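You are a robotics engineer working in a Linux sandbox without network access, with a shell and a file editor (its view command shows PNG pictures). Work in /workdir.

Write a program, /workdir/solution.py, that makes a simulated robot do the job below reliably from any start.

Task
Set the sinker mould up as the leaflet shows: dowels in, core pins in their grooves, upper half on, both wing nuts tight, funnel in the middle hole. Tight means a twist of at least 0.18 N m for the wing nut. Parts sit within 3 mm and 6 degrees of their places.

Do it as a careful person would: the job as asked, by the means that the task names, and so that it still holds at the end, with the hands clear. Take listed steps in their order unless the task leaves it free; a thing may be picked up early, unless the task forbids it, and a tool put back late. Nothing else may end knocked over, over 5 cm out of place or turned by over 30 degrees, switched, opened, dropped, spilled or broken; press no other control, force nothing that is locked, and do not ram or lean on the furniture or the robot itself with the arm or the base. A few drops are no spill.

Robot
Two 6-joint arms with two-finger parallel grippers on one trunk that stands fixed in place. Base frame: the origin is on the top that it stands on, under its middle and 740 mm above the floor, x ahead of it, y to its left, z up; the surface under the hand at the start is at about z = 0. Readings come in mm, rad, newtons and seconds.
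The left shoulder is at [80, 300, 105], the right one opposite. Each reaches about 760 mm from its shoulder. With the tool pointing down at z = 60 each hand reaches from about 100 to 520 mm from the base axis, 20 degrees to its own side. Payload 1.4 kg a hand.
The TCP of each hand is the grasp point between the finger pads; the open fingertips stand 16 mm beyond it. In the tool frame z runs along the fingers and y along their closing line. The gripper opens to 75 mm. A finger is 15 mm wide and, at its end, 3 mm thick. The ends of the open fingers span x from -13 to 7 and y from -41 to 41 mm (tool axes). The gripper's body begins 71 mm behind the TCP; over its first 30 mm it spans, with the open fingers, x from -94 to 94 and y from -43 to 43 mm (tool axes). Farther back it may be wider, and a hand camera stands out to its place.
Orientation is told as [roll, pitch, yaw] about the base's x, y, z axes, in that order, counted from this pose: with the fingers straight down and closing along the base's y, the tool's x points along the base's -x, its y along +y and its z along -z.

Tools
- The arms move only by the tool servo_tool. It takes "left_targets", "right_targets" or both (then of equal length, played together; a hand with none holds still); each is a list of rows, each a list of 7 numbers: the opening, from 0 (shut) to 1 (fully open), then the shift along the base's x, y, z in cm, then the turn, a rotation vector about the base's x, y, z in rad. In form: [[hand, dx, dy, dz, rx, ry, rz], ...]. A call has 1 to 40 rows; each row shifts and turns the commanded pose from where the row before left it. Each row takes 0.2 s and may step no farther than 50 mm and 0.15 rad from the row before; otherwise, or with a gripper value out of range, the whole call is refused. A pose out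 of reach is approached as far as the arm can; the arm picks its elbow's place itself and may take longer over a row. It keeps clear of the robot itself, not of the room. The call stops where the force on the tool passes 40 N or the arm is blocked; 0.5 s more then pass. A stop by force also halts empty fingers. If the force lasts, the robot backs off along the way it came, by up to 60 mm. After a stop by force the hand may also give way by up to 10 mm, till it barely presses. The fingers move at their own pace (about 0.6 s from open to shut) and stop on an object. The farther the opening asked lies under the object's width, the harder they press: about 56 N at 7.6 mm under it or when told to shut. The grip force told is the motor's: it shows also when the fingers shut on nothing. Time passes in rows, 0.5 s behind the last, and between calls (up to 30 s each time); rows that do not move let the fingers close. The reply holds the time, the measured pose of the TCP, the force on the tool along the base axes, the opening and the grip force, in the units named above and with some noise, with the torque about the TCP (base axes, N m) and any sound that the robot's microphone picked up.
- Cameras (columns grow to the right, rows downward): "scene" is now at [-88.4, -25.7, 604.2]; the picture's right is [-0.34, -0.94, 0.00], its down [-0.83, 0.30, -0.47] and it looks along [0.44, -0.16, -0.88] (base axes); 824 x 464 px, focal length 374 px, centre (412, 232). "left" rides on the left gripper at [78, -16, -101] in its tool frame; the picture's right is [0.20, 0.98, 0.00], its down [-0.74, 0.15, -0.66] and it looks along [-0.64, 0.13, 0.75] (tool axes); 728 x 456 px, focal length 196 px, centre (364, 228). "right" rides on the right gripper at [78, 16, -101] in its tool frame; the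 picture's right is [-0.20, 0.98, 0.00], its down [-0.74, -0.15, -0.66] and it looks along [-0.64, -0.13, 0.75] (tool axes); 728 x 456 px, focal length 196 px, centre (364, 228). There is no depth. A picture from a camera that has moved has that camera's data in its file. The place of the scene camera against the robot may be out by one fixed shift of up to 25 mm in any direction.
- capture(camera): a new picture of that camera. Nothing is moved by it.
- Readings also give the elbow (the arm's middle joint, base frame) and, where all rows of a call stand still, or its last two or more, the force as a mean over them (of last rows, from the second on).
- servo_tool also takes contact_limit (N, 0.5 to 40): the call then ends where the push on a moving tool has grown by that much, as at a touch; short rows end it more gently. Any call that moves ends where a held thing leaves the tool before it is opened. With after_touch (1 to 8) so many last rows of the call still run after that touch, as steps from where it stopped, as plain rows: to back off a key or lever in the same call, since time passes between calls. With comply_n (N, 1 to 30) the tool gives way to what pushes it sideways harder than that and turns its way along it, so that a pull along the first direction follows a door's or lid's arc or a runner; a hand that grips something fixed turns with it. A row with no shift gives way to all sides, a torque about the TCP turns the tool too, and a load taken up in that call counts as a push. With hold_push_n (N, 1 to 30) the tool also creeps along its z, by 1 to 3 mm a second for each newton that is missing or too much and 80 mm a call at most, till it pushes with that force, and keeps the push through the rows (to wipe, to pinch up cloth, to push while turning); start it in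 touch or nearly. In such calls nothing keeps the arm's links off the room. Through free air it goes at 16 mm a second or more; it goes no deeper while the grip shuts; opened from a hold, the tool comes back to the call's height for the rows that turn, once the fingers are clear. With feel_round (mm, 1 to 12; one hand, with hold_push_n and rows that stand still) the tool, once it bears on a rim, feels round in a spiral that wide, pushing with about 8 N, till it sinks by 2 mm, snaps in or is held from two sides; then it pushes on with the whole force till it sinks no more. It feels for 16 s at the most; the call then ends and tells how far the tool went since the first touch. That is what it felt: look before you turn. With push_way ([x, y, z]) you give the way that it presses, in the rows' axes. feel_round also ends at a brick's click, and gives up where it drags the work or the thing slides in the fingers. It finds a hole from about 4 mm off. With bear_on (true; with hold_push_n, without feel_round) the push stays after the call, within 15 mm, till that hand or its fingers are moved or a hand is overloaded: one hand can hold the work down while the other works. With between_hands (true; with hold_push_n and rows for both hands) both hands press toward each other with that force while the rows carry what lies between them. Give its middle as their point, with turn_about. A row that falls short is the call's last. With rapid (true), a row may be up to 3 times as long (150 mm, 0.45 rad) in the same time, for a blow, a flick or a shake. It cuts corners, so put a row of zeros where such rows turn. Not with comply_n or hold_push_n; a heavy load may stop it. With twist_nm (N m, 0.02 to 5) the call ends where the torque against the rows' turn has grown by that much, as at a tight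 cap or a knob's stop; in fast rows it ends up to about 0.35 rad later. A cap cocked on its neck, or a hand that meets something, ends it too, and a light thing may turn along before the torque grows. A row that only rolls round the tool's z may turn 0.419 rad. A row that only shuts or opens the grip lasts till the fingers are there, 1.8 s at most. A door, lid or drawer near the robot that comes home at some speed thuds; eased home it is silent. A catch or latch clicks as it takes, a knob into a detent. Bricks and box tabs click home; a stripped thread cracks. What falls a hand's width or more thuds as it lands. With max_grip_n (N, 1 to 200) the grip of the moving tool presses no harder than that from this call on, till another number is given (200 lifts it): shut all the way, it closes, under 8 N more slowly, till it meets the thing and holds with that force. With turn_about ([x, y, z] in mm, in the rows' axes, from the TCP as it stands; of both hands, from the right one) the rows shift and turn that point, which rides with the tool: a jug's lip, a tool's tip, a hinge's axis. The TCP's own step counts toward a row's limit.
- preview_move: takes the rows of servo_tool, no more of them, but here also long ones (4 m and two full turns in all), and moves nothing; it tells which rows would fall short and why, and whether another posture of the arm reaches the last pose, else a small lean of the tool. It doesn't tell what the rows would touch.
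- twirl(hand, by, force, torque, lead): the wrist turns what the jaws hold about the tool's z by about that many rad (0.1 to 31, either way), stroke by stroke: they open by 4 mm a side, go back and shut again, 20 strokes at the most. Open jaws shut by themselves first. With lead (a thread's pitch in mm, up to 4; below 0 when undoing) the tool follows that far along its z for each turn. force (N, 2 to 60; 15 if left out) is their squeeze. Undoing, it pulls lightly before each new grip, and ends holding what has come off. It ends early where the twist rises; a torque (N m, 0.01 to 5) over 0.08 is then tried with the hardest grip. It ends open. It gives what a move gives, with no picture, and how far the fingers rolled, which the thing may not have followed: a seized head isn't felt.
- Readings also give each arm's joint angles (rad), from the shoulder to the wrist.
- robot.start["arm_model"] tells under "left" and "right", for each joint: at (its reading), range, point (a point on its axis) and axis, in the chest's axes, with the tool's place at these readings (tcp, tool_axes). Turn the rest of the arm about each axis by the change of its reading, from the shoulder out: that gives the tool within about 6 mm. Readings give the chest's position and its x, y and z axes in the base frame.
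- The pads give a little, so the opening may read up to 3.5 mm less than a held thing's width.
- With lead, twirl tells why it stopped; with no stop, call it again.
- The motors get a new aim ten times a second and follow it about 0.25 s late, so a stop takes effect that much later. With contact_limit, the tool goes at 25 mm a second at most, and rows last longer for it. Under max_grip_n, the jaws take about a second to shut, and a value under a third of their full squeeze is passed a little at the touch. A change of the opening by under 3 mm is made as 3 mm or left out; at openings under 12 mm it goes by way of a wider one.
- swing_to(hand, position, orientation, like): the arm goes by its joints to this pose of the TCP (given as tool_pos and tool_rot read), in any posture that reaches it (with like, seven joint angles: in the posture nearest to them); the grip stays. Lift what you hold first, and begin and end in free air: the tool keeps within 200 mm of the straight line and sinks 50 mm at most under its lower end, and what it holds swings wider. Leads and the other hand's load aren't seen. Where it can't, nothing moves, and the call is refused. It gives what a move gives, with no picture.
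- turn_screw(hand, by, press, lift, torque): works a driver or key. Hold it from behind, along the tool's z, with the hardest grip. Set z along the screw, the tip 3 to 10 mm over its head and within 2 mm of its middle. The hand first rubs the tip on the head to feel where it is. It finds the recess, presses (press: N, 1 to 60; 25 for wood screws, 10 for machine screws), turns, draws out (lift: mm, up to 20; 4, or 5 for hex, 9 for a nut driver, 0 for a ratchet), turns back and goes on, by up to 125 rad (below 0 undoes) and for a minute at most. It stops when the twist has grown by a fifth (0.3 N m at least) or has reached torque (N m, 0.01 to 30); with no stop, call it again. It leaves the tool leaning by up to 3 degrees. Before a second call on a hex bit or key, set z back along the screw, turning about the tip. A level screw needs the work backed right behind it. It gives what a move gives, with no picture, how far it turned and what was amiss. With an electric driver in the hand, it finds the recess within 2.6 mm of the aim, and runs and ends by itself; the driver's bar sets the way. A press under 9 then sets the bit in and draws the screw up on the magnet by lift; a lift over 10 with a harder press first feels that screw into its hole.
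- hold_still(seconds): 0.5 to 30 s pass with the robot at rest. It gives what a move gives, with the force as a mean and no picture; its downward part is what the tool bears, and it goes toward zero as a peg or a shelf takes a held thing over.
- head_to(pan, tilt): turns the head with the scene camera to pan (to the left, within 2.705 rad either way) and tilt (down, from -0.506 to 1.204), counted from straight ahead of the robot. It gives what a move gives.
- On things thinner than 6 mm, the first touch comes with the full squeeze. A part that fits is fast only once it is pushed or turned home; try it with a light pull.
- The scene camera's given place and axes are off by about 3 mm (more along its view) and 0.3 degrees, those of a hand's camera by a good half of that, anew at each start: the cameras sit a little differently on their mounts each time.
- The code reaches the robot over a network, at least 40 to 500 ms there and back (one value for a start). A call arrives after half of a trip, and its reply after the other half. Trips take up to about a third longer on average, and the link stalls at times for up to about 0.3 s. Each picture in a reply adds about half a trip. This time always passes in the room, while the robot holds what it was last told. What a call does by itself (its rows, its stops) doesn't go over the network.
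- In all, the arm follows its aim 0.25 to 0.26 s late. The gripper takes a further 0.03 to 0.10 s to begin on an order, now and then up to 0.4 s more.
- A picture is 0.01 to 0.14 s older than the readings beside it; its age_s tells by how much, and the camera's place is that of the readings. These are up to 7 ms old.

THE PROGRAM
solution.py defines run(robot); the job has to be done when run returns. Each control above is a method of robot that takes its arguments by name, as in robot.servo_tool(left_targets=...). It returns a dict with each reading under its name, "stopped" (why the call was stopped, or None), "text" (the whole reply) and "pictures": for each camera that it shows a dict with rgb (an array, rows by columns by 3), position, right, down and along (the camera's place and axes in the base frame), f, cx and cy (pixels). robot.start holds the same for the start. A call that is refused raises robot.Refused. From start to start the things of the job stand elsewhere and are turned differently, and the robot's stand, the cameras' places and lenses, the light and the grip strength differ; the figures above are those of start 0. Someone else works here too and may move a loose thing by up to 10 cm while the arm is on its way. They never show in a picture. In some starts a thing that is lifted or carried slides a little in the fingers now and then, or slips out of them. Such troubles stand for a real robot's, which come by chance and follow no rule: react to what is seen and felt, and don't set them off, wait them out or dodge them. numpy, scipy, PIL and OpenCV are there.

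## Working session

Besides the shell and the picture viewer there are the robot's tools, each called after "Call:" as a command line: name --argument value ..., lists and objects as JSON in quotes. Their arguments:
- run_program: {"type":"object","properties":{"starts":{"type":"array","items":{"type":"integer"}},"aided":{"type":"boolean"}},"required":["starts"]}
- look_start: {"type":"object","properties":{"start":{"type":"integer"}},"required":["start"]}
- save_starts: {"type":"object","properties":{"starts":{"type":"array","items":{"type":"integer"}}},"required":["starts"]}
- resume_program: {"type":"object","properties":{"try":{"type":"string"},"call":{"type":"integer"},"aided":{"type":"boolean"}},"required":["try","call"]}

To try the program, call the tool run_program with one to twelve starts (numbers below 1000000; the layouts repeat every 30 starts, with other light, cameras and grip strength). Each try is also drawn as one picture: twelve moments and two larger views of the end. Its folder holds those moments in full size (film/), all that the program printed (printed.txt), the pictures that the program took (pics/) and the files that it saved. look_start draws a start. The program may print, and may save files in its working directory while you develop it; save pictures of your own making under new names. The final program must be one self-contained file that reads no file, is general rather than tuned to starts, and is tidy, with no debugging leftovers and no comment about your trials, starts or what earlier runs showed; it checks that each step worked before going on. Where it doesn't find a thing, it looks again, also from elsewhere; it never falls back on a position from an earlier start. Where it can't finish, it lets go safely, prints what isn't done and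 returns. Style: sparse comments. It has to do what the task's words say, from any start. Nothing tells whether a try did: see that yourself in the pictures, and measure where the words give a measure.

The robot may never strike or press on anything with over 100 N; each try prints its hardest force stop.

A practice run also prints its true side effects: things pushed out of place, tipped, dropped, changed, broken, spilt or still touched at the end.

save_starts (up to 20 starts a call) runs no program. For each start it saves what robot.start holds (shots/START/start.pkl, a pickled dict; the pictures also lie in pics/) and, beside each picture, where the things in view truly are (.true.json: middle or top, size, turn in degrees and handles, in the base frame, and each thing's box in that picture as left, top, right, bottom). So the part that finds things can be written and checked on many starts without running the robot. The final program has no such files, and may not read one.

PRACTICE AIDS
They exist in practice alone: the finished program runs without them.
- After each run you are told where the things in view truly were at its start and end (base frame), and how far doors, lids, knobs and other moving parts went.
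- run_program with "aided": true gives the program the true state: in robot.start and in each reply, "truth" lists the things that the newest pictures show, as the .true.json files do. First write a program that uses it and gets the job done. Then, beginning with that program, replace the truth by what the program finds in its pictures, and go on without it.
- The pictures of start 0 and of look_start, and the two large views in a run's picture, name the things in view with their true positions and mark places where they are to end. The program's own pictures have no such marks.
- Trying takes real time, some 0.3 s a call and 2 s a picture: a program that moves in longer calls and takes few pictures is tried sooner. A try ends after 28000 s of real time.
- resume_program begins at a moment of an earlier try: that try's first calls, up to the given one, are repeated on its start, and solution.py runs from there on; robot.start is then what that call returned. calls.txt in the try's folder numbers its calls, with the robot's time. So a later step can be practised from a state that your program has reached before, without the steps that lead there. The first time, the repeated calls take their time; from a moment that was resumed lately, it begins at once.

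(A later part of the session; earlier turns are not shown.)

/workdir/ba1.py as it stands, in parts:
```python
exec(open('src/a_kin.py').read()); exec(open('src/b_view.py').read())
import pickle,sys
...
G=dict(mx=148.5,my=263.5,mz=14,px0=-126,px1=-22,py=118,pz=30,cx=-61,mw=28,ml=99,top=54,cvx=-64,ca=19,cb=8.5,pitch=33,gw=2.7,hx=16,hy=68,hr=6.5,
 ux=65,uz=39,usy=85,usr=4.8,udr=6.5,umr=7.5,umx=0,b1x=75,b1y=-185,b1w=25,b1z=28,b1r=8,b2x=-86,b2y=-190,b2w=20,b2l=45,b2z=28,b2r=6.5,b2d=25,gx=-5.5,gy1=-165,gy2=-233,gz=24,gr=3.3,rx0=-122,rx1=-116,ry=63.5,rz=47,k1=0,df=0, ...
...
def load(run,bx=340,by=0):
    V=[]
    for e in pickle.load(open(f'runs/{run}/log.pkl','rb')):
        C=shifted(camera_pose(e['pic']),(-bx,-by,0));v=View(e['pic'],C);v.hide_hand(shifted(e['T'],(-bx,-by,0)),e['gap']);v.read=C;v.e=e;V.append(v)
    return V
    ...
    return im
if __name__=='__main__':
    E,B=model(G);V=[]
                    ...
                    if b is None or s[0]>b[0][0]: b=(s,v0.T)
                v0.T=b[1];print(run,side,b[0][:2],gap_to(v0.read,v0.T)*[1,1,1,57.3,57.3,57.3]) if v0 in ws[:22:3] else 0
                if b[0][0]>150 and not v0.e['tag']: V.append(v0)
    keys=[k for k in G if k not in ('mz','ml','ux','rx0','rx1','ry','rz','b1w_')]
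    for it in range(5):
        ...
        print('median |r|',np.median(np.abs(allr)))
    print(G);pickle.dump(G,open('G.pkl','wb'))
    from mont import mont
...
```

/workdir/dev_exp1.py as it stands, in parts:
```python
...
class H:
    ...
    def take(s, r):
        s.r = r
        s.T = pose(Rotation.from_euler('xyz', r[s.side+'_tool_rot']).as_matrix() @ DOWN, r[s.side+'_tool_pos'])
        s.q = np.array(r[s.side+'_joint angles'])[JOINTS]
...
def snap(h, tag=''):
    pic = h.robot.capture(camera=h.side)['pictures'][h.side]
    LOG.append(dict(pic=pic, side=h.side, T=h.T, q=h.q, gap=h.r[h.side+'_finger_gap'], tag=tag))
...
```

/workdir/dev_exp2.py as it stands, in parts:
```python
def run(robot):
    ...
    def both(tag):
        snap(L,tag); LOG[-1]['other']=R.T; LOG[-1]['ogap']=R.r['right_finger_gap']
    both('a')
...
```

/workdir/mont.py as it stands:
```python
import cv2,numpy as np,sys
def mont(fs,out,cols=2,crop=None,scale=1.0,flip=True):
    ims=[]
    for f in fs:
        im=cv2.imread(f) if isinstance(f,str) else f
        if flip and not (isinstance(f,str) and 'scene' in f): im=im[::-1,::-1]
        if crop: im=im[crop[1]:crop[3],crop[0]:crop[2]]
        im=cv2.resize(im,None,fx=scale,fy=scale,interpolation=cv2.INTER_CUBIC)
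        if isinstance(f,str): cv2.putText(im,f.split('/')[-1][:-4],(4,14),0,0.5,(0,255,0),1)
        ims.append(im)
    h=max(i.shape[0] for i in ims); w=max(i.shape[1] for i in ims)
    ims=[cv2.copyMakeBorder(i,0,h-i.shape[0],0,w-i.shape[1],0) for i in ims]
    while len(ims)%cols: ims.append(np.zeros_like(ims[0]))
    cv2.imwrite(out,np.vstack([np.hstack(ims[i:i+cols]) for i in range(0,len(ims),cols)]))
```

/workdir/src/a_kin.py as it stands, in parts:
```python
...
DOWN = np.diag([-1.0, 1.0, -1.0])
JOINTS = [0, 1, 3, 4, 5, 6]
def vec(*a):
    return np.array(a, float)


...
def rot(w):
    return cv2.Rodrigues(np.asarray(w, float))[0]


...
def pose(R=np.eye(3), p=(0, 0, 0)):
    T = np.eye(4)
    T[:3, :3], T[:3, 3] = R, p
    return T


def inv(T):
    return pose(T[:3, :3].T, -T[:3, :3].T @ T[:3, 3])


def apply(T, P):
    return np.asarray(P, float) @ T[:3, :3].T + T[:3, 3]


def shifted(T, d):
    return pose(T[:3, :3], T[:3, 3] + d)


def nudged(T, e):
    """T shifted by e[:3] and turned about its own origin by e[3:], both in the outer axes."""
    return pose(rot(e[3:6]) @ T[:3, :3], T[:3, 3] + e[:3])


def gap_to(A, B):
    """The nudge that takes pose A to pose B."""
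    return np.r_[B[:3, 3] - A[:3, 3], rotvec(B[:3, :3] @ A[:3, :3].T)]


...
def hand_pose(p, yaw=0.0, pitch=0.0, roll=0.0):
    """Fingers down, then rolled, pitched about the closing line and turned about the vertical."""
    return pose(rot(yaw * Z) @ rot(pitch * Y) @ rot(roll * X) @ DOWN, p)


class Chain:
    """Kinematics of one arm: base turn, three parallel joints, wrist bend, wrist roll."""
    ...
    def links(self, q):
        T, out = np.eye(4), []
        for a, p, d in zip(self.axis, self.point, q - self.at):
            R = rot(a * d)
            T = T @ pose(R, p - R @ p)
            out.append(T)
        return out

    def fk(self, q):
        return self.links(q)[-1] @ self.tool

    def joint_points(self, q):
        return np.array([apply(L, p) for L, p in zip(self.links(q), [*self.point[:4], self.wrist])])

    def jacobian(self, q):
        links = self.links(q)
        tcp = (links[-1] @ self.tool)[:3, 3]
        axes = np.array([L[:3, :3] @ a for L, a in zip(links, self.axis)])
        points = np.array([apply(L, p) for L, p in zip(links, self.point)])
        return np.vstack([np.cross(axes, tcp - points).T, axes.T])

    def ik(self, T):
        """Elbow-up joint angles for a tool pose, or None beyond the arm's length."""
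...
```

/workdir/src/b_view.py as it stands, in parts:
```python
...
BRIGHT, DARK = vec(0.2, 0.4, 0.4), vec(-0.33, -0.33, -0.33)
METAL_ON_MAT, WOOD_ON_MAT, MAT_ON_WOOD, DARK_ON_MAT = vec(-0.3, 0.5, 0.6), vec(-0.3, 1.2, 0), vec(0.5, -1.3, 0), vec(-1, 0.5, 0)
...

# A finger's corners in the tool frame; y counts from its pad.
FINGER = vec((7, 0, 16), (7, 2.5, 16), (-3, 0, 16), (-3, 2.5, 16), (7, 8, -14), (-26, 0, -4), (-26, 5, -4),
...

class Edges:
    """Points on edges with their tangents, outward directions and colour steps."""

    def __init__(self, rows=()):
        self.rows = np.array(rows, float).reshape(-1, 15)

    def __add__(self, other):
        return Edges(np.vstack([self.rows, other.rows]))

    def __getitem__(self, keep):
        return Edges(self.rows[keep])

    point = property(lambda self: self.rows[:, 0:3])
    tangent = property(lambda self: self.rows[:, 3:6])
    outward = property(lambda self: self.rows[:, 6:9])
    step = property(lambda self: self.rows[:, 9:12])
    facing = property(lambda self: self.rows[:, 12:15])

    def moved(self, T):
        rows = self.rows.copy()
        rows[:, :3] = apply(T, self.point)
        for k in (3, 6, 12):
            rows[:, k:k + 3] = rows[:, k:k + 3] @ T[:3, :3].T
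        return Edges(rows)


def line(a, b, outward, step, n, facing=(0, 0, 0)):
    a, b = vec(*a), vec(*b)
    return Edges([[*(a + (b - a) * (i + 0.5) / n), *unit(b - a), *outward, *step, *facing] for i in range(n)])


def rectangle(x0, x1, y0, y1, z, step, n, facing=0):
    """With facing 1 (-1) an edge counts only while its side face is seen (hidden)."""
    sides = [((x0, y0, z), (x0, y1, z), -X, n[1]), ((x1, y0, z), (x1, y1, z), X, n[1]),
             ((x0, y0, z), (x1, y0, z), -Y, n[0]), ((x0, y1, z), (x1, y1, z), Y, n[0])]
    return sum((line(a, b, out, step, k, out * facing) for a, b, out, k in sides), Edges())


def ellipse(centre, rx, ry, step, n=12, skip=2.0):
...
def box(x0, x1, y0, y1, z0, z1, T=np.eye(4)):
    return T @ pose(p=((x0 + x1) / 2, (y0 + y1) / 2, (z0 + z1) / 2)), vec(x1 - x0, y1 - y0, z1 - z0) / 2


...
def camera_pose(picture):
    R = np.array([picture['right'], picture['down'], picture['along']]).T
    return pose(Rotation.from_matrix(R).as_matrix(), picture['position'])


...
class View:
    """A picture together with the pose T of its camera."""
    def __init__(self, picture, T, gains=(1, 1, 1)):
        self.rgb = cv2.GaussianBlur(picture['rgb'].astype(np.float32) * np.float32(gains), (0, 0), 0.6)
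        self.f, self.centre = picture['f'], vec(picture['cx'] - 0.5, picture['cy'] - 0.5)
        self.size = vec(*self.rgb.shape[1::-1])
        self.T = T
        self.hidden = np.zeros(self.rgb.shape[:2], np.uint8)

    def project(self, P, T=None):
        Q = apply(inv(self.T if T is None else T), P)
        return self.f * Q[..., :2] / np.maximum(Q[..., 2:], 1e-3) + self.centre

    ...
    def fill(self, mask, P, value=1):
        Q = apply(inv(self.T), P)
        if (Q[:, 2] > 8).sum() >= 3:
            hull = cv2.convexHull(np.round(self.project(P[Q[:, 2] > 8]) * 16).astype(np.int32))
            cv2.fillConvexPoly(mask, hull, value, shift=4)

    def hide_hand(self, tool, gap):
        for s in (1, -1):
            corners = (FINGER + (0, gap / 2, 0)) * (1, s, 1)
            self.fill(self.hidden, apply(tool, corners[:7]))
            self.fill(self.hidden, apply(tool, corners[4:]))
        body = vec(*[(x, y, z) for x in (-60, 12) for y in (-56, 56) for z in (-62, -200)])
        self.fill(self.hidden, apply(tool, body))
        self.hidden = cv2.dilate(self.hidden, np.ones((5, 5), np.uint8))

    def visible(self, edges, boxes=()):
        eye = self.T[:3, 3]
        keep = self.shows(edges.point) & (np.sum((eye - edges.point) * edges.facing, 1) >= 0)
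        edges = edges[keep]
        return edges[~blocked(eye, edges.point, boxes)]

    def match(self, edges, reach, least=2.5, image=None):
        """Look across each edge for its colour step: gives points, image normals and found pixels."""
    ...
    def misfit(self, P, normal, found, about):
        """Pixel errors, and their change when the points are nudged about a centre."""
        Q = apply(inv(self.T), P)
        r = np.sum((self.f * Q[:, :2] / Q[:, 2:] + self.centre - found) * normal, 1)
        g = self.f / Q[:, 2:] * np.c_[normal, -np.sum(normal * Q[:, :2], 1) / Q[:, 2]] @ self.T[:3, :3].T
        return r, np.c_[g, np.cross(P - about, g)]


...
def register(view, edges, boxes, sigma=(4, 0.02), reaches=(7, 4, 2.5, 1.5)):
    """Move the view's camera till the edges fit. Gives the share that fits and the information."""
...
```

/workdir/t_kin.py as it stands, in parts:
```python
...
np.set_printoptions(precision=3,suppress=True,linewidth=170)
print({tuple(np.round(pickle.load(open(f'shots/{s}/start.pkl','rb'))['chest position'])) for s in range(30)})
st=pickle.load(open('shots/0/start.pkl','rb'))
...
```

```bash
cd /workdir; cat > ba2.py <<'EOF'
src=open('ba1.py').read()
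src=src.replace("if __name__=='__main__':","G.update(pickle.load(open('G.pkl','rb')));G.update(cx=-60,top=52,pitch=33,hx=16,hy=68,usy=85,uz=39,b1x=75,b1y=-185,b2x=-85,b2y=-190,b2d=25,umx=0,k1=0,df=0,dcx=0,rz=45)\nif 1:")
src=src.replace("('mz','ml','ux','rx0','rx1','ry','rz','b1w_')","('mz','ux','rx0','rx1','ry','rz','cx','pitch','hx','hy','usy','b1x','b1y','b2x','b2y','b2d','umx')").replace("'G.pkl','wb'","'G2.pkl','wb'").replace("if v0 in ws[:22:3] else 0","if 0 else 0")
exec(src)
pickle.dump([(v.e['side'],v.e['T'],v.read,v.T,register(v,E,B,(20,.1),(2,1.5))) for v in V],open('reg.pkl','wb'))
EOF
python3 ba2.py
cat > em.py <<'EOF'
exec(open('src/a_kin.py').read())
import pickle
np.set_printoptions(precision=2,suppress=True,linewidth=170)
D=pickle.load(open('reg.pkl','rb'));st=pickle.load(open('shots/0/start.pkl','rb'))
groups=[];last=None
for d in D:
    if d[0]!=last: groups.append([]);last=d[0]
    groups[-1].append(d)
for g in groups:
    side=g[0][0];ch=Chain(st['arm_model'][side],pose(np.eye(3),(-340,0,105)))
    mount=np.mean([inv(shifted(d[1],(-340,0,0)))@d[2] for d in g],0);mount=pose(Rotation.from_matrix(mount[:3,:3]).as_matrix(),mount[:3,3])
    qs=[ch.ik(d[2]@inv(mount)) for d in g]
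    print(side,len(g),mount[:3,3])
    def grav(q):
        J=ch.joint_points(q);T=ch.fk(q);L=ch.links(q);out=np.zeros(6)
        masses=[(1,1.2,(J[1]+J[2])/2),(2,1.0,(J[2]+J[3])/2),(3,.45,J[4]),(4,.4,J[4]),(5,.7,apply(T,(-35,0,-90)))]
        for j in range(6):
            a=L[j][:3,:3]@ch.axis[j];p=apply(L[j],ch.point[j])
            out[j]=sum(a@np.cross(c-p,[0,0,-9.8*m])/1000 for k,m,c in masses if k>=j)
        return out
    gs=[grav(q) for q in qs]
    for name,use in (('offs',[0]),('offs+mount',[0,1]),('+grav',[0,1,2]),('+gain',[0,1,3]),('+grav+gain',[0,1,2,3]),('+base',[0,1,4]),('all',[0,1,2,3,4])):
        def res(x,full=True):
            p=np.zeros((5,6));p[use]=x.reshape(-1,6);r=[]
            for d,q,gv in zip(g,qs,gs):
                T=nudged(np.eye(4),p[4]*[1,1,1,.01,.01,.01])@ch.fk(q+p[0]*.01+p[2]*gv*.01+p[3]*.01*(q-np.mean(qs,0)))@nudged(mount,p[1]*[1,1,1,.01,.01,.01])
                tcp=inv(mount)
                e=gap_to(T@tcp,d[3]@tcp);r.append(e*[1,1,1,100,100,100])
            return np.r_[np.ravel(r),x*.05] if full else np.array(r)
        s=least_squares(res,np.zeros(6*len(use)));r=res(s.x,False)
        print('  ',name,'rms',r.std(0)*[1,1,1,.573,.573,.573], '' if name not in('offs+mount','all') else s.x.reshape(-1,6).round(1).tolist())
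EOF
python3 em.py
```

```text
median |r| 0.18344179110074366
median |r| 0.15433611522135138
median |r| 0.15104286294122662
median |r| 0.14883031251106882
median |r| 0.1481190642207147
{'mx': 146.95, 'my': 262.01, 'mz': 14, 'px0': -125.87, 'px1': -22.54, 'py': 117.41, 'pz': 30.21, 'cx': -60, 'mw': 28.21, 'ml': 99.18, 'top': 52.56, 'cvx': -62.01, 'ca': 16.41, 'cb': 9.32, 'pitch': 33, 'gw': 2.73, 'hx': 16, 'hy': 68, 'hr': 6.02, 'ux': 65, 'uz': 39.56, 'usy': 85, 'usr': 4.3, 'udr': 6.1, 'umr': 8.13, 'umx': 0, 'b1x': 75, 'b1y': -185, 'b1w': 25.05, 'b1z': 26.34, 'b1r': 8.51, 'b2x': -85, 'b2y': -190, 'b2w': 20.0, 'b2l': 44.95, 'b2z': 24.5, 'b2r': 6.58, 'b2d': 25, 'gx': -5.07, 'gy1': -165.03, 'gy2': -232.09, 'gz': 21.92, 'gr': 3.16, 'rx0': -122, 'rx1': -116, 'ry': 63.5, 'rz': 45, 'k1': -0.02, 'df': 0.39, 'dcx': 0.02, 'dcy': 0.64}
right 21 [  77.67   16.31 -101.18]
   offs rms [2.23 2.27 0.73 0.29 0.18 0.21] 
   offs+mount rms [0.64 0.75 0.76 0.27 0.16 0.16] [[0.8, -0.0, 0.5, -0.9, 1.9, -1.5], [-2.8, -2.0, 1.0, 0.4, -0.5, 0.5]]
   +grav rms [0.54 0.62 0.66 0.22 0.15 0.17] 
   +gain rms [0.49 0.53 0.67 0.24 0.14 0.19] 
   +grav+gain rms [0.44 0.54 0.56 0.2  0.13 0.18] 
   +base rms [0.47 0.58 0.26 0.11 0.15 0.13] 
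   all rms [0.34 0.51 0.14 0.08 0.08 0.1 ] [[0.0, 0.2, 1.6, -0.5, 1.2, -1.8], [-3.2, -2.3, 2.2, 0.1, -0.7, 0.5], [-0.0, 0.0, -0.1, 0.9, -2.5, -0.2], [-0.1, 0.2, -0.2, -0.1, -1.6, -0.2], [2.2, 2.4, 4.2, -0.1, -1.7, 0.3]]
left 19 [  78.05  -15.73 -101.53]
   offs rms [1.27 2.64 2.25 0.34 0.19 0.15] 
   offs+mount rms [1.33 2.32 2.05 0.38 0.33 0.2 ] [[-0.2, 1.5, -2.1, 2.3, 3.1, -2.7], [-0.3, 0.3, 2.2, -0.3, 0.6, 2.4]]
   +grav rms [1.08 1.93 0.97 0.45 0.3  0.21] 
   +gain rms [1.04 0.78 1.07 0.42 0.3  0.42] 
   +grav+gain rms [0.82 0.84 0.82 0.32 0.24 0.41] 
   +base rms [0.48 0.55 0.3  0.11 0.2  0.13] 
   all rms [0.31 0.45 0.18 0.06 0.14 0.1 ] [[-0.8, 0.4, 1.2, 2.7, 2.4, -2.5], [-0.4, 0.8, 1.2, 0.2, -0.6, 1.6], [-0.0, -0.0, 0.0, 0.8, -3.8, -0.1], [-0.2, 0.4, -0.2, -0.3, -2.4, -0.2], [7.4, -7.4, 3.8, 0.0, -1.6, -1.4]]
right 21 [  77.61   16.06 -101.2 ]
   offs rms [1.1  1.87 1.75 0.28 0.18 0.2 ] 
   offs+mount rms [1.22 1.68 1.57 0.29 0.24 0.25] [[-2.2, 1.3, -1.3, 2.7, -2.2, -2.2], [1.1, -0.5, 0.4, 0.4, 0.2, -1.4]]
   +grav rms [0.82 1.39 1.03 0.38 0.19 0.26] 
   +gain rms [1.27 0.94 1.14 0.42 0.19 0.31] 
   +grav+gain rms [0.95 0.91 0.97 0.33 0.2  0.31] 
   +base rms [0.48 0.48 0.27 0.11 0.16 0.14] 
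   all rms [0.33 0.38 0.18 0.09 0.11 0.13] [[-2.8, -0.0, 1.8, 3.1, -3.3, -1.6], [0.6, -0.6, -0.4, 0.3, -0.4, -0.8], [0.0, 0.1, -0.2, 0.9, -4.0, -0.0], [0.2, -0.3, -0.2, -0.5, -2.4, -0.2], [4.9, 3.8, 1.6, -0.5, -1.8, 1.8]]
left 19 [  77.43  -16.53 -101.42]
   offs rms [2.8  3.29 2.31 0.5  0.32 0.34] 
   offs+mount rms [2.57 3.03 2.34 0.49 0.34 0.31] [[-4.5, 1.8, -2.2, 5.5, -4.7, -0.6], [-0.8, -0.1, 4.4, 0.8, 0.4, 0.9]]
   +grav rms [1.86 2.76 1.52 0.62 0.45 0.33] 
   +gain rms [2.66 2.46 1.85 0.67 0.4  0.37] 
   +grav+gain rms [1.96 2.4  1.5  0.49 0.49 0.4 ] 
   +base rms [0.41 1.25 1.29 0.15 0.25 0.11] 
   all rms [0.37 1.2  1.21 0.12 0.24 0.11] [[-4.4, -2.5, 0.4, 6.2, -6.3, 1.3], [-1.0, -0.3, 0.5, 0.3, 0.2, -0.8], [0.0, 0.6, -0.2, 0.8, 4.3, 0.4], [0.2, -3.9, -0.1, -0.1, 1.4, -0.0], [5.6, -3.5, 0.3, -0.1, -2.5, -3.5]]
```

View /workdir/pics/m0.png

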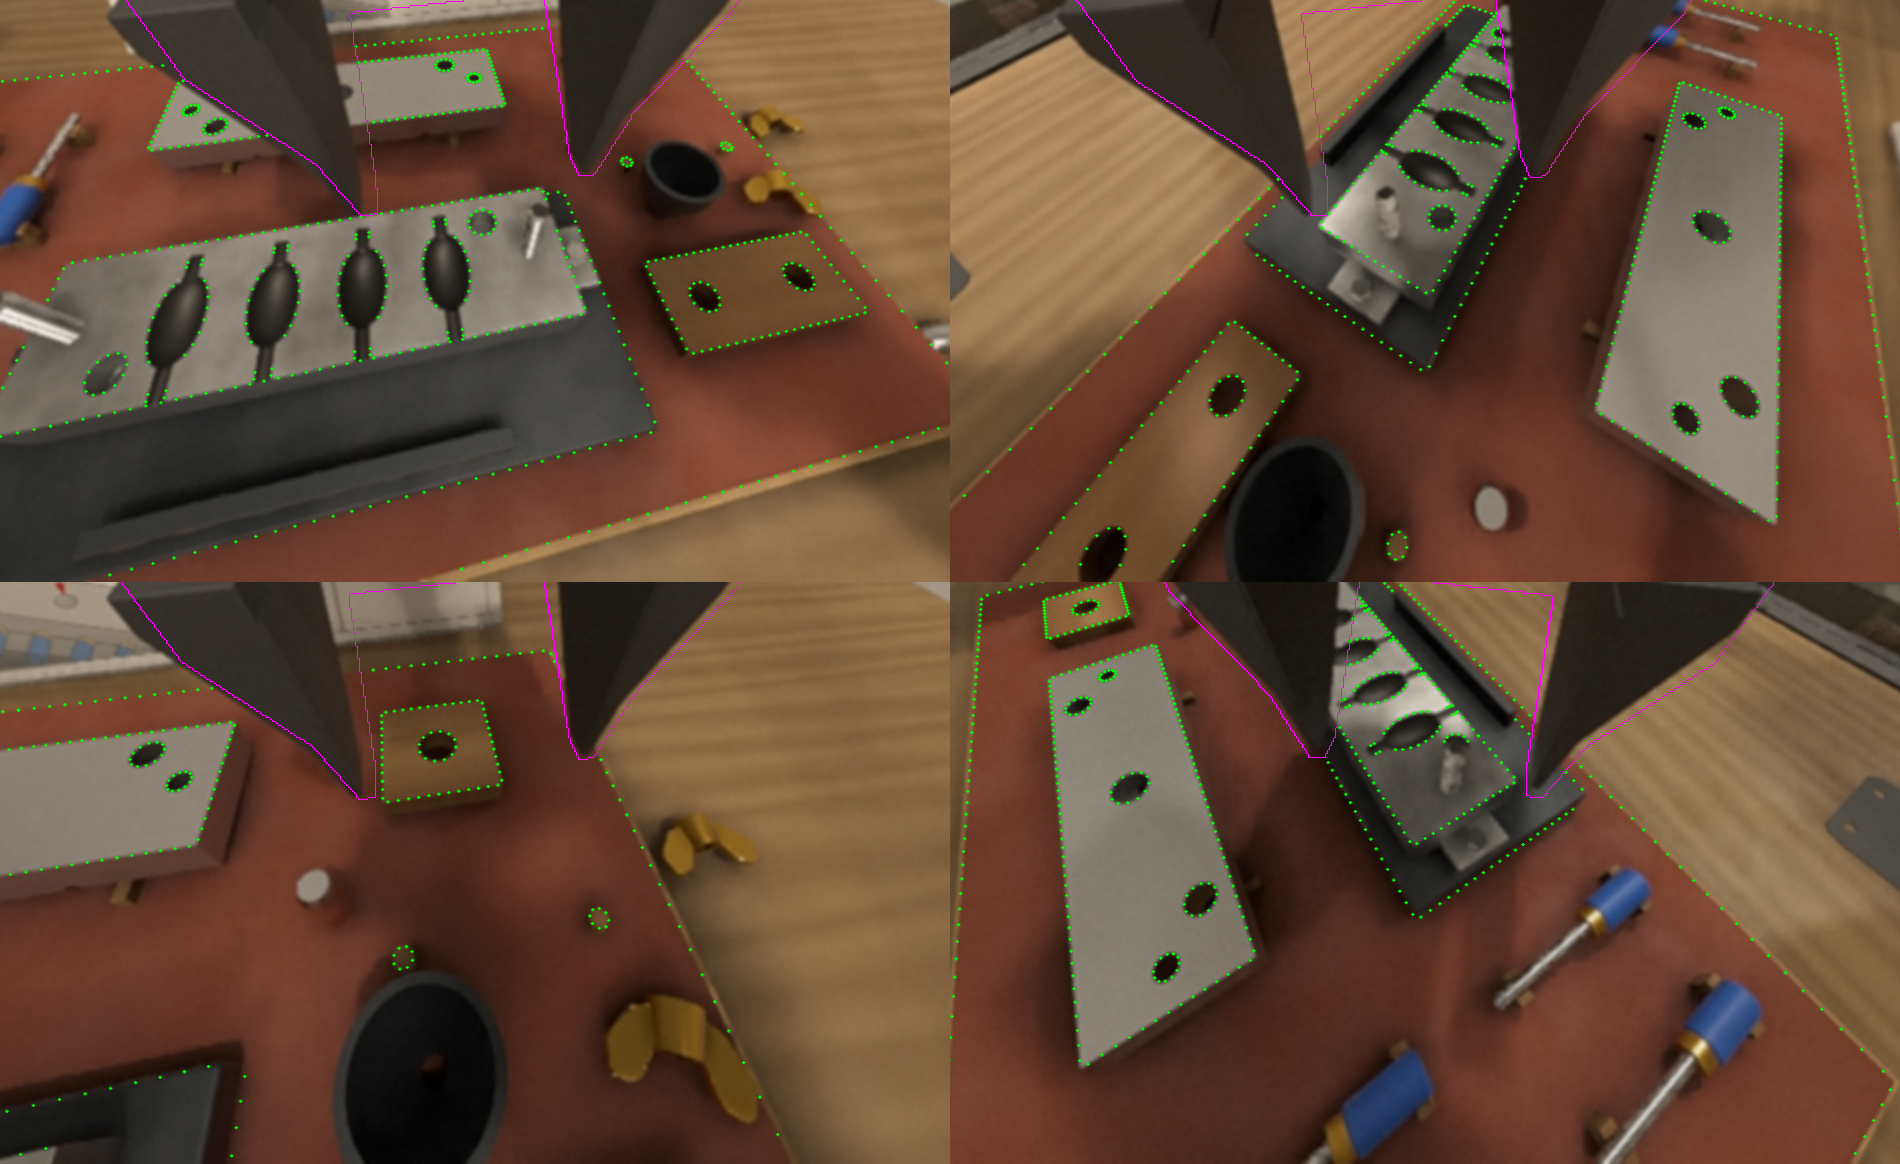

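```bash
cd /workdir
cat > fing.py <<'EOF'
exec(open('src/a_kin.py').read()); exec(open('src/b_view.py').read())
import pickle
np.set_printoptions(precision=2,suppress=True,linewidth=170)
ZS=vec(15,8,0,-8,-16,-26,-36,-46);ZB=vec(15,8,0,-8,-16,-26)
def fmodel(x,gap,eye_y):
    th,bk,pad,tipz,tipx=x[:8],x[8:14],x[14],16,7
    E=Edges()
    for s in (1,-1):
        y=gap/2+pad
        for i in range(7): E+=line((7,s*(y+th[i]),ZS[i]),(7,s*(y+th[i+1]),ZS[i+1]),s*Y,DARK,4)
        if s*eye_y<y-1:
            for i in range(5): E+=line((bk[i],s*y,ZB[i]),(bk[i+1],s*y,ZB[i+1]),-X,DARK,4)
        else: E+=line((7,s*y,15),(7,s*y,-26),-s*Y,DARK,20)
        E+=line((7,s*(y+.3),16),(7,s*(y+1.7),16),Z,DARK,3)
    return E
V=[]
def add(pic,T,gap,key):
    v=View(pic,inv(T)@camera_pose(pic));v.centre[1]+=.5;v.gap=gap;v.key=key;v.read=v.T;V.append(v)
for s in range(30):
    st=pickle.load(open(f'shots/{s}/start.pkl','rb'))
    for h in ('left','right'): add(st['pictures'][h],pose(Rotation.from_euler('xyz',st[h+'_tool_rot']).as_matrix()@DOWN,st[h+'_tool_pos']),st[h+'_finger_gap'],(s,h))
for s in (0,2):
    for e in pickle.load(open(f'runs/006_start{s}/log.pkl','rb')):
        if e['tag'] and e['gap']>5 or e['gap']>70 and len(V)%4==0: add(e['pic'],e['T'],e['gap'],(s,e['side']))
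keys=sorted({v.key for v in V})
nom={h:pose(Rotation.from_matrix([v.read[:3,:3] for v in V if v.key[1]==h]).mean().as_matrix(),np.mean([v.read[:3,3] for v in V if v.key[1]==h],0)) for h in ('left','right')}
for h in nom: print(h,nom[h][:3].ravel().round(4).tolist(),np.std([gap_to(nom[h],v.read) for v in V if v.key[1]==h],0)*[1,1,1,57,57,57])
x=np.r_[2,3,4.5,6,9,13,18,24, -3,-10,-20,-30,-40,-52,0];M=np.zeros((len(keys),6))
for it,reach in enumerate((7,5,4,3,2,2,1.5,1.5)):
    n=15+M.size;A=np.zeros((n,n));b=np.zeros(n);rs=[]
    for v in V:
        k=keys.index(v.key);v.T=nudged(nom[v.key[1]],M[k]);ey=nom[v.key[1]][1,3]
        E=fmodel(x,v.gap,ey);P,N,F=v.match(E,reach,4);r,J=v.misfit(P,N,F,v.T[:3,3])
        idx=[np.argmin(np.abs(E.point-p).sum(1)) for p in P]
        Jg=np.array([np.sum(J[:,:3]*((fmodel(x+.01*d,v.gap,ey).point-E.point)/.01)[idx],1) for d in np.eye(15)]).T
        JJ=np.c_[Jg,-J];w=np.maximum(1-(r/reach/1.1)**2,0)**2/.25*(1 if v.gap>70 else 4);ii=np.r_[:15,15+6*k:21+6*k]
        A[np.ix_(ii,ii)]+=(JJ.T*w)@JJ;b[ii]+=(JJ.T*w)@r;rs+=list(r)
    pr=np.r_[np.full(15,1e-2),np.tile([.1,.1,.1,1e5,1e5,1e5],len(keys))]
    d=-np.linalg.solve(A+np.diag(pr),b+pr*np.r_[np.zeros(15),M.ravel()]);x+=d[:15];M+=d[15:].reshape(-1,6)
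print(np.median(np.abs(rs)),x)
for h in nom:
    m=M[[k[1]==h for k in keys]];print(h,'mean',m.mean(0)*[1,1,1,57,57,57],'std',m.std(0)*[1,1,1,57,57,57])
for k in ((0,'right'),(0,'left'),(2,'right'),(2,'left')): print(k,M[keys.index(k)]*[1,1,1,57,57,57])
from mont import mont
ims=[]
for v in (V[0],V[3],[v for v in V if v.gap<30][0],[v for v in V if v.gap<15][1]):
    k=4;im=cv2.resize((255*np.clip(v.rgb[:,:,::-1]/255,0,1)**.6).astype(np.uint8),None,fx=k,fy=k,interpolation=cv2.INTER_CUBIC)
    for u in v.project(fmodel(x,v.gap,v.T[1,3]).point): cv2.circle(im,tuple(np.round(((u+.5)*k-.5)*16).astype(int)),20,(0,255,0),-1,cv2.LINE_AA,4)
    ims.append(im)
mont(ims,'pics/m0.png',crop=(950,650,1950,1130),scale=.8)
EOF
python3 fing.py
```

```text
left [0.203, -0.7384, -0.6431, 77.6984, 0.9792, 0.1531, 0.1333, -16.2275, 0.0, -0.6568, 0.7541, -101.4567] [0.5  0.63 0.2  0.05 0.06 0.05]
right [-0.2029, -0.7384, -0.6432, 77.6577, 0.9792, -0.1529, -0.1333, 16.0869, 0.0001, -0.6568, 0.754, -101.2419] [0.27 0.22 0.17 0.05 0.06 0.05]
0.1192501561532797 [  2.31   3.58   5.08   6.32   8.96  13.28  17.39  21.56  -7.34 -14.1  -20.3  -25.43 -30.8  -37.33   0.6 ]
left mean [ 0.43  0.19  1.64 -0.01  0.05 -0.06] std [1.53 1.35 1.75 0.1  0.07 0.07]
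right mean [ 0.47  0.1   1.24 -0.02  0.05  0.06] std [1.38 1.06 1.64 0.08 0.07 0.08]
(0, 'right') [-3.27 -2.54  3.23  0.04  0.14  0.13]
(0, 'left') [-0.25 -0.62  2.1   0.18  0.02  0.18]
(2, 'right') [ 0.74 -0.08 -0.33  0.04  0.21 -0.18]
(2, 'left') [-0.52 -0.43  2.3   0.22  0.17 -0.22]
```

View /workdir/pics/m0.png

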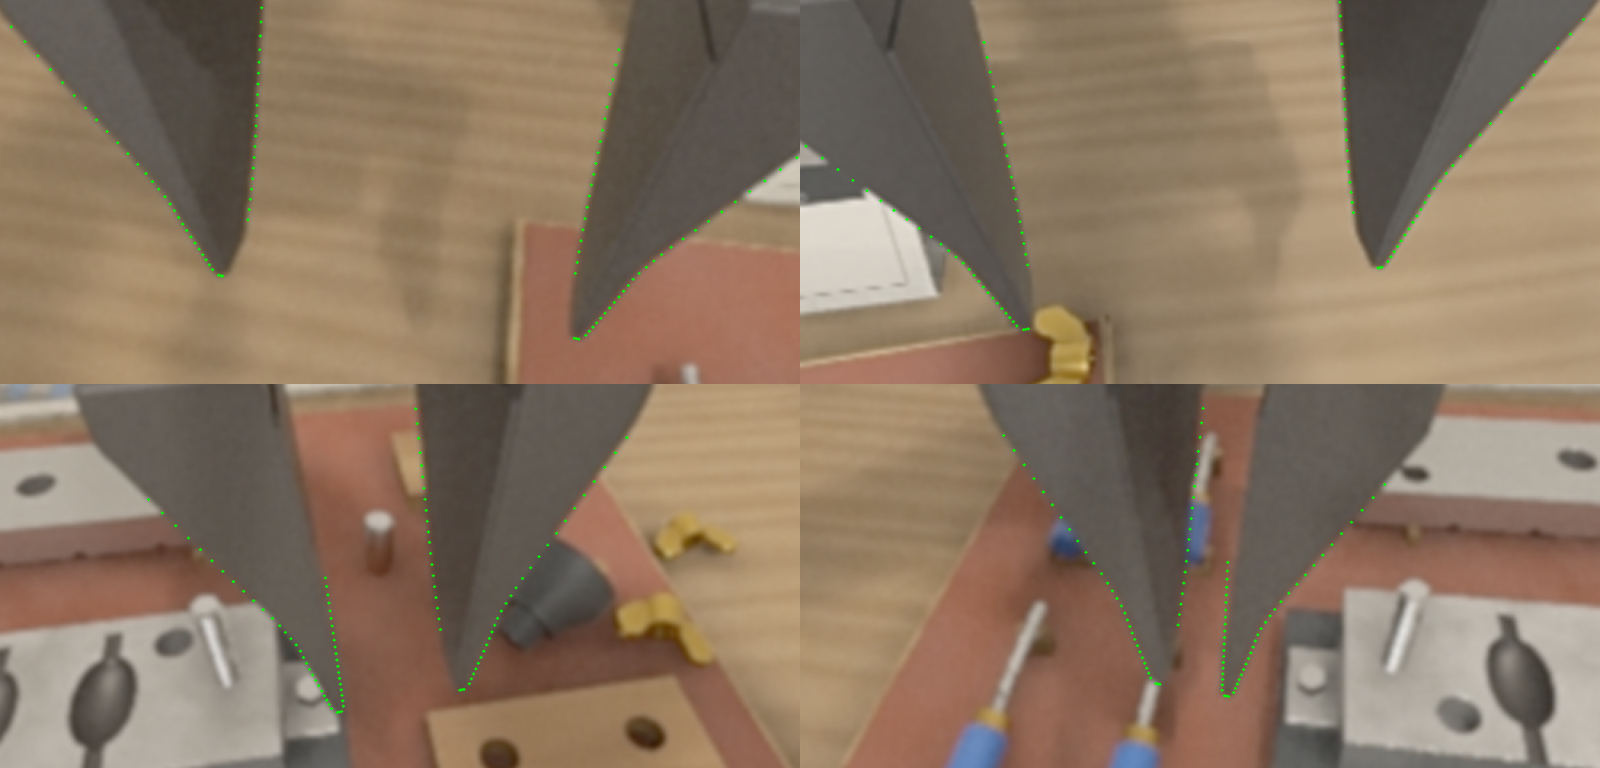

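```bash
cd /workdir; python3 - <<'EOF'
s=open('src/b_view.py').read()
old=s[s.index("# A finger's corners"):s.index("class Edges")]
new='''# A finger in the tool frame, level by level: z, its thickness, and x of the edge away from the camera.
FINGER = vec((14.6, 2.1, -7.0), (6.6, 3.6, -14.5), (-1.4, 5.1, -20.7), (-9.4, 6.3, -25.9), (-17.4, 9.0, -31.2),
             (-27.4, 13.3, -37.8), (-37.4, 17.4, -66.0), (-47.4, 21.6, -90.0), (-66.0, 25.0, -94.0))
FINGER_FRONT, PAD_GIVE = 6.55, 0.6


'''
s=s.replace(old,new)
old=s[s.index("    def hide_hand"):s.index("    def visible")]
new='''    def hide_hand(self, tool, gap):
        for s in (1, -1):
            for levels in (FINGER[:4], FINGER[3:6], FINGER[5:]):
                corners = [(x, s * (gap / 2 + PAD_GIVE + y), z) for z, thick, back in levels
                           for x, y in ((FINGER_FRONT, 0), (FINGER_FRONT, thick + max(0, -z - 30) / 8), (back, 0))]
                self.fill(self.hidden, apply(tool, corners))
        self.fill(self.hidden, apply(tool, [(x, y, z) for x in (-60, 12) for y in (-56, 56) for z in (-62, -200)]))
        self.hidden = cv2.dilate(self.hidden, np.ones((4, 4), np.uint8))

'''
s=s.replace(old,new)
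s=s.replace("vec(picture['cx'] - 0.5, picture['cy'] - 0.5)","vec(picture['cx'] - 0.5, picture['cy'])")
s+='''

def search(view, edges, boxes, shift, turn):
    """Register from many starting guesses and keep the best."""
    start, best = view.T, (-1, view.T)
    guesses = [np.r_[x * shift, y * shift, 0, turn * np.array(w)] for x, y in ((0, 0), (1, 0), (-1, 0), (0, 1), (0, -1))
               for w in ((0, 0, 0), *np.eye(3), *-np.eye(3))]
    for e in guesses:
        view.T = nudged(start, e)
        good, seen, _ = register(view, edges, boxes, (max(shift, 3), max(turn, 0.01)), (14, 9, 6, 4, 2.5, 1.5))
        if good > best[0]:
            best = (good, view.T)
        if good > 150 and good > 0.72 * seen:
            break
    view.T = best[1]
    return register(view, edges, boxes, (10, 0.05), (3, 2, 1.5))


def finger_edges(gap):
    edges, y = Edges(), gap / 2 + PAD_GIVE
    for s in (1, -1):
        for k, ((z0, t0, b0), (z1, t1, b1)) in enumerate(zip(FINGER[:7], FINGER[1:8])):
            edges += line((FINGER_FRONT, s * (y + t0), z0), (FINGER_FRONT, s * (y + t1), z1), s * Y, DARK, 5)
            if k < 5:
                edges += line((b0, s * y, z0), (b1, s * y, z1), -X, DARK, 5)
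        edges += line((FINGER_FRONT, s * (y + 0.3), 14.6), (FINGER_FRONT, s * (y + 1.7), 14.6), Z, DARK, 3)
    return edges
'''
open('src/b_view.py','w').write(s)
EOF
cat > src/c_board.py <<'EOF'


# The casting board's own frame: origin on the table under its middle, x away from the robot, y to the left.
BOARD_TOP, MOULD_TOP, STUD_TOP, MOULD_X = 14.0, 52.0, 84.0, -60.0
DOWEL_HOLES = [vec(MOULD_X - 16 * s, 68 * s) for s in (-1, 1)]
STUDS = [vec(MOULD_X, 85 * s) for s in (-1, 1)]
GROOVES = [-49.5, -16.5, 16.5, 49.5]
UPPER_REST = pose(p=(65, 0, 30))
UPPER_SEAT = pose(p=(MOULD_X, 0, MOULD_TOP + 9))


def board_edges():
    edges = rectangle(-147, 147, -262, 262, 13.5, MAT_ON_WOOD, (50, 90))
    edges += rectangle(-125.9, -22.5, -117.4, 117.4, 29.7, DARK_ON_MAT, (20, 40), -1)
    edges += rectangle(-125.9, -22.5, -117.4, 117.4, 13.5, DARK_ON_MAT, (20, 40), 1)
    edges += rectangle(50, 100, -210, -160, 25.9, WOOD_ON_MAT, (12, 12))
    edges += ellipse((75, -185, 25.9), 8.5, 8.5, -WOOD_ON_MAT)
    edges += rectangle(-105, -65, -235, -145, 24, WOOD_ON_MAT, (10, 22))
    for y in (-165, -215):
        edges += ellipse((-85, y, 24), 6.6, 6.6, -WOOD_ON_MAT)
    for y in (-165, -232):
        edges += ellipse((-5, y, 21.5), 3.2, 3.2, WOOD_ON_MAT, 8)
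    return edges


def mould_edges():
    edges = rectangle(MOULD_X - 28.2, MOULD_X + 28.2, -99.2, 99.2, MOULD_TOP, BRIGHT, (14, 44))
    for y in GROOVES:
        edges += ellipse((-62, y, MOULD_TOP), 16.4, 9.3, DARK, 24, 0.9)
    return edges


def upper_edges(step=METAL_ON_MAT):
    edges = rectangle(-28.2, 28.2, -99.2, 99.2, 9, step, (14, 44)) + ellipse((0, 0, 9), 8.1, 8.1, DARK)
    for s in (1, -1):
        edges += ellipse((-16 * s, 68 * s, 9), 6.1, 6.1, DARK) + ellipse((0, 85 * s, 9), 4.3, 4.3, DARK)
    return edges


def fixture_boxes():
    boxes = [box(-150, 150, -265, 265, -20, 13.4), box(-126, -22, -118, 118, 0, 29.7),
             box(MOULD_X - 28, MOULD_X + 28, -99, 99, 0, MOULD_TOP), box(-122, -116, -64, 64, 0, 45),
             box(MOULD_X - 14, MOULD_X + 14, -116, 116, 0, 41),
             box(50, 100, -210, -160, 0, 25.9), box(-105, -65, -235, -145, 0, 24)]
    boxes += [box(x - 4, x + 4, y - 4, y + 4, MOULD_TOP, STUD_TOP) for x, y in STUDS]
    return boxes + [box(-8, -2, y - 3, y + 3, 0, 21.5) for y in (-165, -232)]
EOF
cat > src/e_hand.py <<'EOF'


class Trouble(Exception):
    pass


class Hand:
    """One arm. Poses are true poses in the board's frame; the hand camera keeps the readings honest."""

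    SIGMA = np.r_[15, 15, 5, 0.02, 0.02, 0.03, [0.04] * 6, [0.005] * 6, 0.003, 0.003, 0.015, 0.03]

    def __init__(self, robot, side, base):
        self.robot, self.side, self.base = robot, side, base
        start = robot.start
        chest = pose(Rotation.from_matrix(np.array(start['chest axes']).T).as_matrix(), start['chest position'])
        self.chain = Chain(start['arm_model'][side], chest)
        self.take(start)
        self.opening, self.gains = 1.0, np.ones(3)
        self.told_mount = inv(self.read) @ camera_pose(start['pictures'][side])
        self.mount = self.told_mount
        self.errors, self.sightings = np.zeros(22), []
        self.fix, self.fix_q = np.zeros(6), self.q
        self.frame = base

    def take(self, reply):
        self.reply = reply
        R = Rotation.from_euler('xyz', reply[self.side + '_tool_rot']).as_matrix() @ DOWN
        self.read = pose(R, reply[self.side + '_tool_pos'])
        q = self.chain.ik(self.read)
        self.q = np.array(reply[self.side + '_joint angles'])[JOINTS] if q is None else q
        self.gap = reply[self.side + '_finger_gap']
        self.force = np.array(reply.get(self.side + '_mean force', reply[self.side + '_contact_force']))
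        self.torque = np.array(reply[self.side + '_torque'])

    # ---- from readings to the true pose

    def error_terms(self, q):
        """How each joint's error depends on the unknowns: offset, scale and sag."""
        upper, fore, tip = q[1], q[1] + q[2] - 0.24, q[1] + q[2] + q[3] - np.pi / 2
        hand = np.cos(tip) * np.sin(q[4])
        sag = np.zeros((6, 4))
        sag[1:5] = np.diag([5 * np.sin(upper) + 4 * np.sin(fore), 4 * np.sin(fore), hand + 0.5 * np.sin(tip),
                            np.sin(tip) * np.cos(q[4])])
        return np.c_[np.eye(6), np.diag(q - (0.5, 0.4, 1.5, 1.2, 1.57, 0)), sag]

    def model(self, q):
        return self.frame @ self.chain.fk(q + self.error_terms(q) @ self.errors[6:])

    def local_fix(self, q):
        return self.fix * np.exp(-np.sum((q - self.fix_q) ** 2) / 0.5)

    def pose_at(self, q):
        return nudged(self.model(q), self.local_fix(q))

    @property
    def T(self):
        return self.pose_at(self.q)

    def solve(self, T, exact=False):
        """Joint readings that put the tool truly at T, or None."""
        q = None
        for _ in range(3 if exact else 1):
            true = self.chain.ik(inv(self.frame) @ (T if q is None else nudged(T, -self.local_fix(q))))
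            if true is None:
                return None
            q = true - self.error_terms(true if q is None else q) @ self.errors[6:]
        return q

    def margin(self, q):
        if q is None:
            return -1.0
        return float(min(np.min(q - self.chain.lo), np.min(self.chain.hi - q), q[2] - 0.55))

    def learn(self, q, T, info, loaded):
        """Take in a sighting of the true tool pose, known with the given information."""
        spread = np.linalg.inv(info + np.diag([1e-3] * 3 + [10] * 3))
        loose = np.diag([0.5] * 3 + [0.0025] * 3) ** 2
        if not loaded:
            self.sightings = self.sightings[-45:] + [(q, T, np.linalg.inv(spread + loose))]
            for _ in range(3):
                H, g = np.diag(self.SIGMA ** -2.0), -self.errors / self.SIGMA ** 2
                for qk, Tk, W in self.sightings:
                    terms, M = self.error_terms(qk), self.model(qk)
                    arm = np.kron(np.eye(2), self.frame[:3, :3]) @ self.chain.jacobian(qk + terms @ self.errors[6:])
                    foot = np.eye(6)
                    foot[:3, 3:] = np.cross(np.eye(3), M[:3, 3] - self.foot()).T
                    J, r = np.c_[foot, arm @ terms], gap_to(M, Tk)
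                    W = W / (1 + r @ W @ r / 30) if len(self.sightings) > 4 else W
                    H, g = H + J.T @ W @ J, g + J.T @ W @ r
                self.errors = self.errors + np.linalg.solve(H, g)
                self.frame = nudged(pose(p=self.foot()), self.errors[:6]) @ pose(p=-self.foot()) @ self.base
        loose = loose * (50 if loaded else 4)
        self.fix, self.fix_q = loose @ np.linalg.solve(loose + spread, gap_to(self.model(q), T)), q

    def foot(self):
        return apply(self.base, self.chain.point[0])

    def find_mount(self, pictures):
        """Place the camera on the hand by the outline of the open fingers."""
        found = []
        for picture, gap in pictures:
            view = View(picture, self.told_mount)
            good, seen, _ = register(view, finger_edges(gap), (), (2.5, 0.002), (8, 5, 3, 2, 1.5))
            if good > 0.6 * seen:
                found.append(gap_to(self.told_mount, view.T))
        if found:
            self.mount = nudged(self.told_mount, np.median(found, axis=0))

    def look(self, edges, boxes, cover=None, loaded=False):
        """Take a picture and place it against the board."""
        picture = self.robot.capture(camera=self.side)['pictures'][self.side]
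        view = View(picture, self.T @ self.mount, self.gains)
        view.picture, view.gap = picture, self.gap
        view.hide_hand(self.T, self.gap)
        if cover is not None:
            view.fill(view.hidden, apply(self.T, cover))
        guess = view.T
        good, seen, H = register(view, edges, boxes, (4, 0.02), (6, 4, 2.5, 1.5))
        if len(self.sightings) < 3 or good < 0.5 * seen:
            first, view.T = (view.T, good, seen, H), guess
            good, seen, H = search(view, edges, boxes, *((18, 0.05) if not self.sightings else (5, 0.025)))
            if first[1] >= good:
                view.T, good, seen, H = first
        view.placed = good >= 25 and good >= 0.4 * seen
        if view.placed:
            T = view.T @ inv(self.mount)
            lever = np.eye(6)
            lever[:3, 3:] = np.cross(np.eye(3), view.T[:3, 3] - T[:3, 3]).T
            self.learn(self.q, T, lever.T @ H @ lever, loaded)
        view.T, view.tool, view.fit = self.T @ self.mount, self.T, (good, seen)
        return view

    # ---- moving

    def send(self, steps, **options):
        rows = [[float(x) for x in (self.opening, *(e[:3] / 10), *e[3:])] for e in steps]
        for k in range(0, len(rows), 40):
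            self.take(self.robot.servo_tool(**{self.side + '_targets': rows[k:k + 40]}, **options))
            if self.reply['stopped']:
                return False
        return True

    def follow(self, path, pace=30.0, turn=0.13, rest=0, **options):
        """Move through joint readings, by straight lines in joint space."""
        steps, last = [], self.chain.fk(self.q)
        for a, b in zip([self.q] + path[:-1], path):
            n = 1
            while True:
                poses = [last] + [self.chain.fk(a + (b - a) * (i + 1) / n) for i in range(n)]
                leg = np.array([gap_to(A, B) for A, B in zip(poses, poses[1:])])
                excess = max(np.linalg.norm(leg[:, :3], axis=1).max() / pace,
                             np.linalg.norm(leg[:, 3:], axis=1).max() / turn)
                if excess <= 1:
                    break
                n = max(n + 1, int(n * excess))
            steps, last = steps + list(leg), poses[-1]
        return self.send(steps + [np.zeros(6)] * rest, **options)

    def straight(self, T, pace=12.0, **options):
        """Move the tool along a straight line."""
        start = self.T
        e = gap_to(start, T)
        n = int(max(np.linalg.norm(e[:3]) / pace, np.linalg.norm(e[3:]) / 0.1)) + 1
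        path = [self.solve(nudged(start, e * (i + 1) / n), True) for i in range(n)]
        if any(q is None for q in path):
            raise Trouble('a straight move leaves the reach of the %s arm' % self.side)
        return self.follow(path, 45.0, 0.145, **options)

    def settle(self, T, across=0.6, along=1.5, tries=6, axis=Z):
        """Correct the pose in small moves until it is within the bounds across and along the axis."""
        for k in range(tries + 1):
            e = gap_to(self.T, T)
            deep = e[:3] @ axis
            if np.linalg.norm(e[:3] - deep * axis) < across and abs(deep) < along and np.linalg.norm(e[3:]) < 0.02:
                return True
            if k < tries:
                self.straight(nudged(self.T, e * (1.0 if k < 2 else 0.8)))
        return False

    def grip(self, gap, force=None):
        self.opening = float(np.clip(gap / 75, 0, 1))
        self.send([np.zeros(6)] * 2, **({'max_grip_n': force} if force else {}))
EOF
cat > dev_common.py <<'EOF'

import pickle, time
np.set_printoptions(precision=2, suppress=True, linewidth=170)
DEG = vec(1, 1, 1, 57.3, 57.3, 57.3)
LOG = []
def keep(view, tag='', **kw):
    LOG.append(dict(pic=view.picture, T=view.T, tool=view.tool, gap=view.gap, tag=tag, **kw))
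def things(reply, name):
    return [t for t in reply['truth'] if t['name'] == name]
EOF
cat > dev_exp3.py <<'EOF'
def run(robot):
    print(type(robot.start['truth']), str(robot.start['truth'])[:300])
    b = things(robot.start, 'casting board')[0]['centre']
    base = pose(p=(-b[0], -b[1], 0))
    E = board_edges() + mould_edges() + upper_edges().moved(UPPER_REST)
    B = fixture_boxes() + [box(-28, 28, -99, 99, -9, 9, UPPER_REST)]
    R, L = Hand(robot, 'right', base), Hand(robot, 'left', base)
    def go(h, T, tag=''):
        q = h.solve(T, True)
        if h.margin(q) < 0.02: print('unreachable', T[:3, 3]); return
        h.follow([q]); pre = h.T
        v = h.look(E, B); keep(v, tag)
        print(tag, v.fit, 'surprise', gap_to(pre, h.T) * DEG, 'fix', h.fix * DEG, 'err', gap_to(T, h.T)[:3])
        return v
    try:
        for h, s in ((R, -1), (L, 1)):
            h.find_mount([(robot.start['pictures'][h.side], h.gap)]); print(gap_to(h.told_mount, h.mount) * DEG)
            go(h, hand_pose((-20, s * 120, 130), -s * 0.4, -0.1))
            go(h, hand_pose((-20, s * 120, 125), -s * 1.8, 0))
            go(h, hand_pose((-20, s * 150, 125), s * 0.8, 0))
        go(L, hand_pose((-20, 185, 80), 0, 0), 'pin'); go(L, hand_pose((-30, 185, 55), 0, 0), 'pin'); go(L, hand_pose((-73, 180, 75), 1.4, 0), 'pin')
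        go(L, hand_pose((-73, 170, 60), 1.4, 0), 'pin'); go(L, hand_pose((-73, 150, 75), -1.57, 0), 'pin');  go(L, hand_pose((-20, 250, 125), 0, 0))
        go(R, hand_pose((20, -290, 100), 0, 0))
        for yaw in (0, 0.8, -0.8, -1.6):
            go(R, hand_pose((17, -291, 90), yaw, 0))
            go(R, hand_pose(vec(17, -291, 50) + rot(yaw * Z) @ (35, 0, 0), yaw, 0), 'nut')
        go(R, hand_pose((17, -291, 120), -0.8, 0))
        for yaw, pitch in ((0, 0), (1.2, 0), (1.2, -0.6), (0.5, -0.7), (0.5, -0.9)):
            go(R, hand_pose(vec(-34, -172, 90) + rot(yaw * Z) @ (10, 0, 0), yaw, pitch), 'funnel')
        go(R, hand_pose((-34, -172, 125), 0.5, -0.3))
        go(R, hand_pose((-60, 0, 115), 1.0, -0.5), 'mould'); go(R, hand_pose((-90, -20, 115), 1.57, -0.7), 'mould')
        go(R, hand_pose((100, -180, 125), 0.3, -0.6), 'leaflet');  go(R, hand_pose((170, -270, 125), 1.3, -0.6), 'leaflet')
    finally:
        pickle.dump(LOG, open('log.pkl', 'wb'))
EOF
cat src/a_kin.py src/b_view.py src/c_board.py src/e_hand.py dev_common.py dev_exp3.py > solution.py
```

```text
(no output)
```

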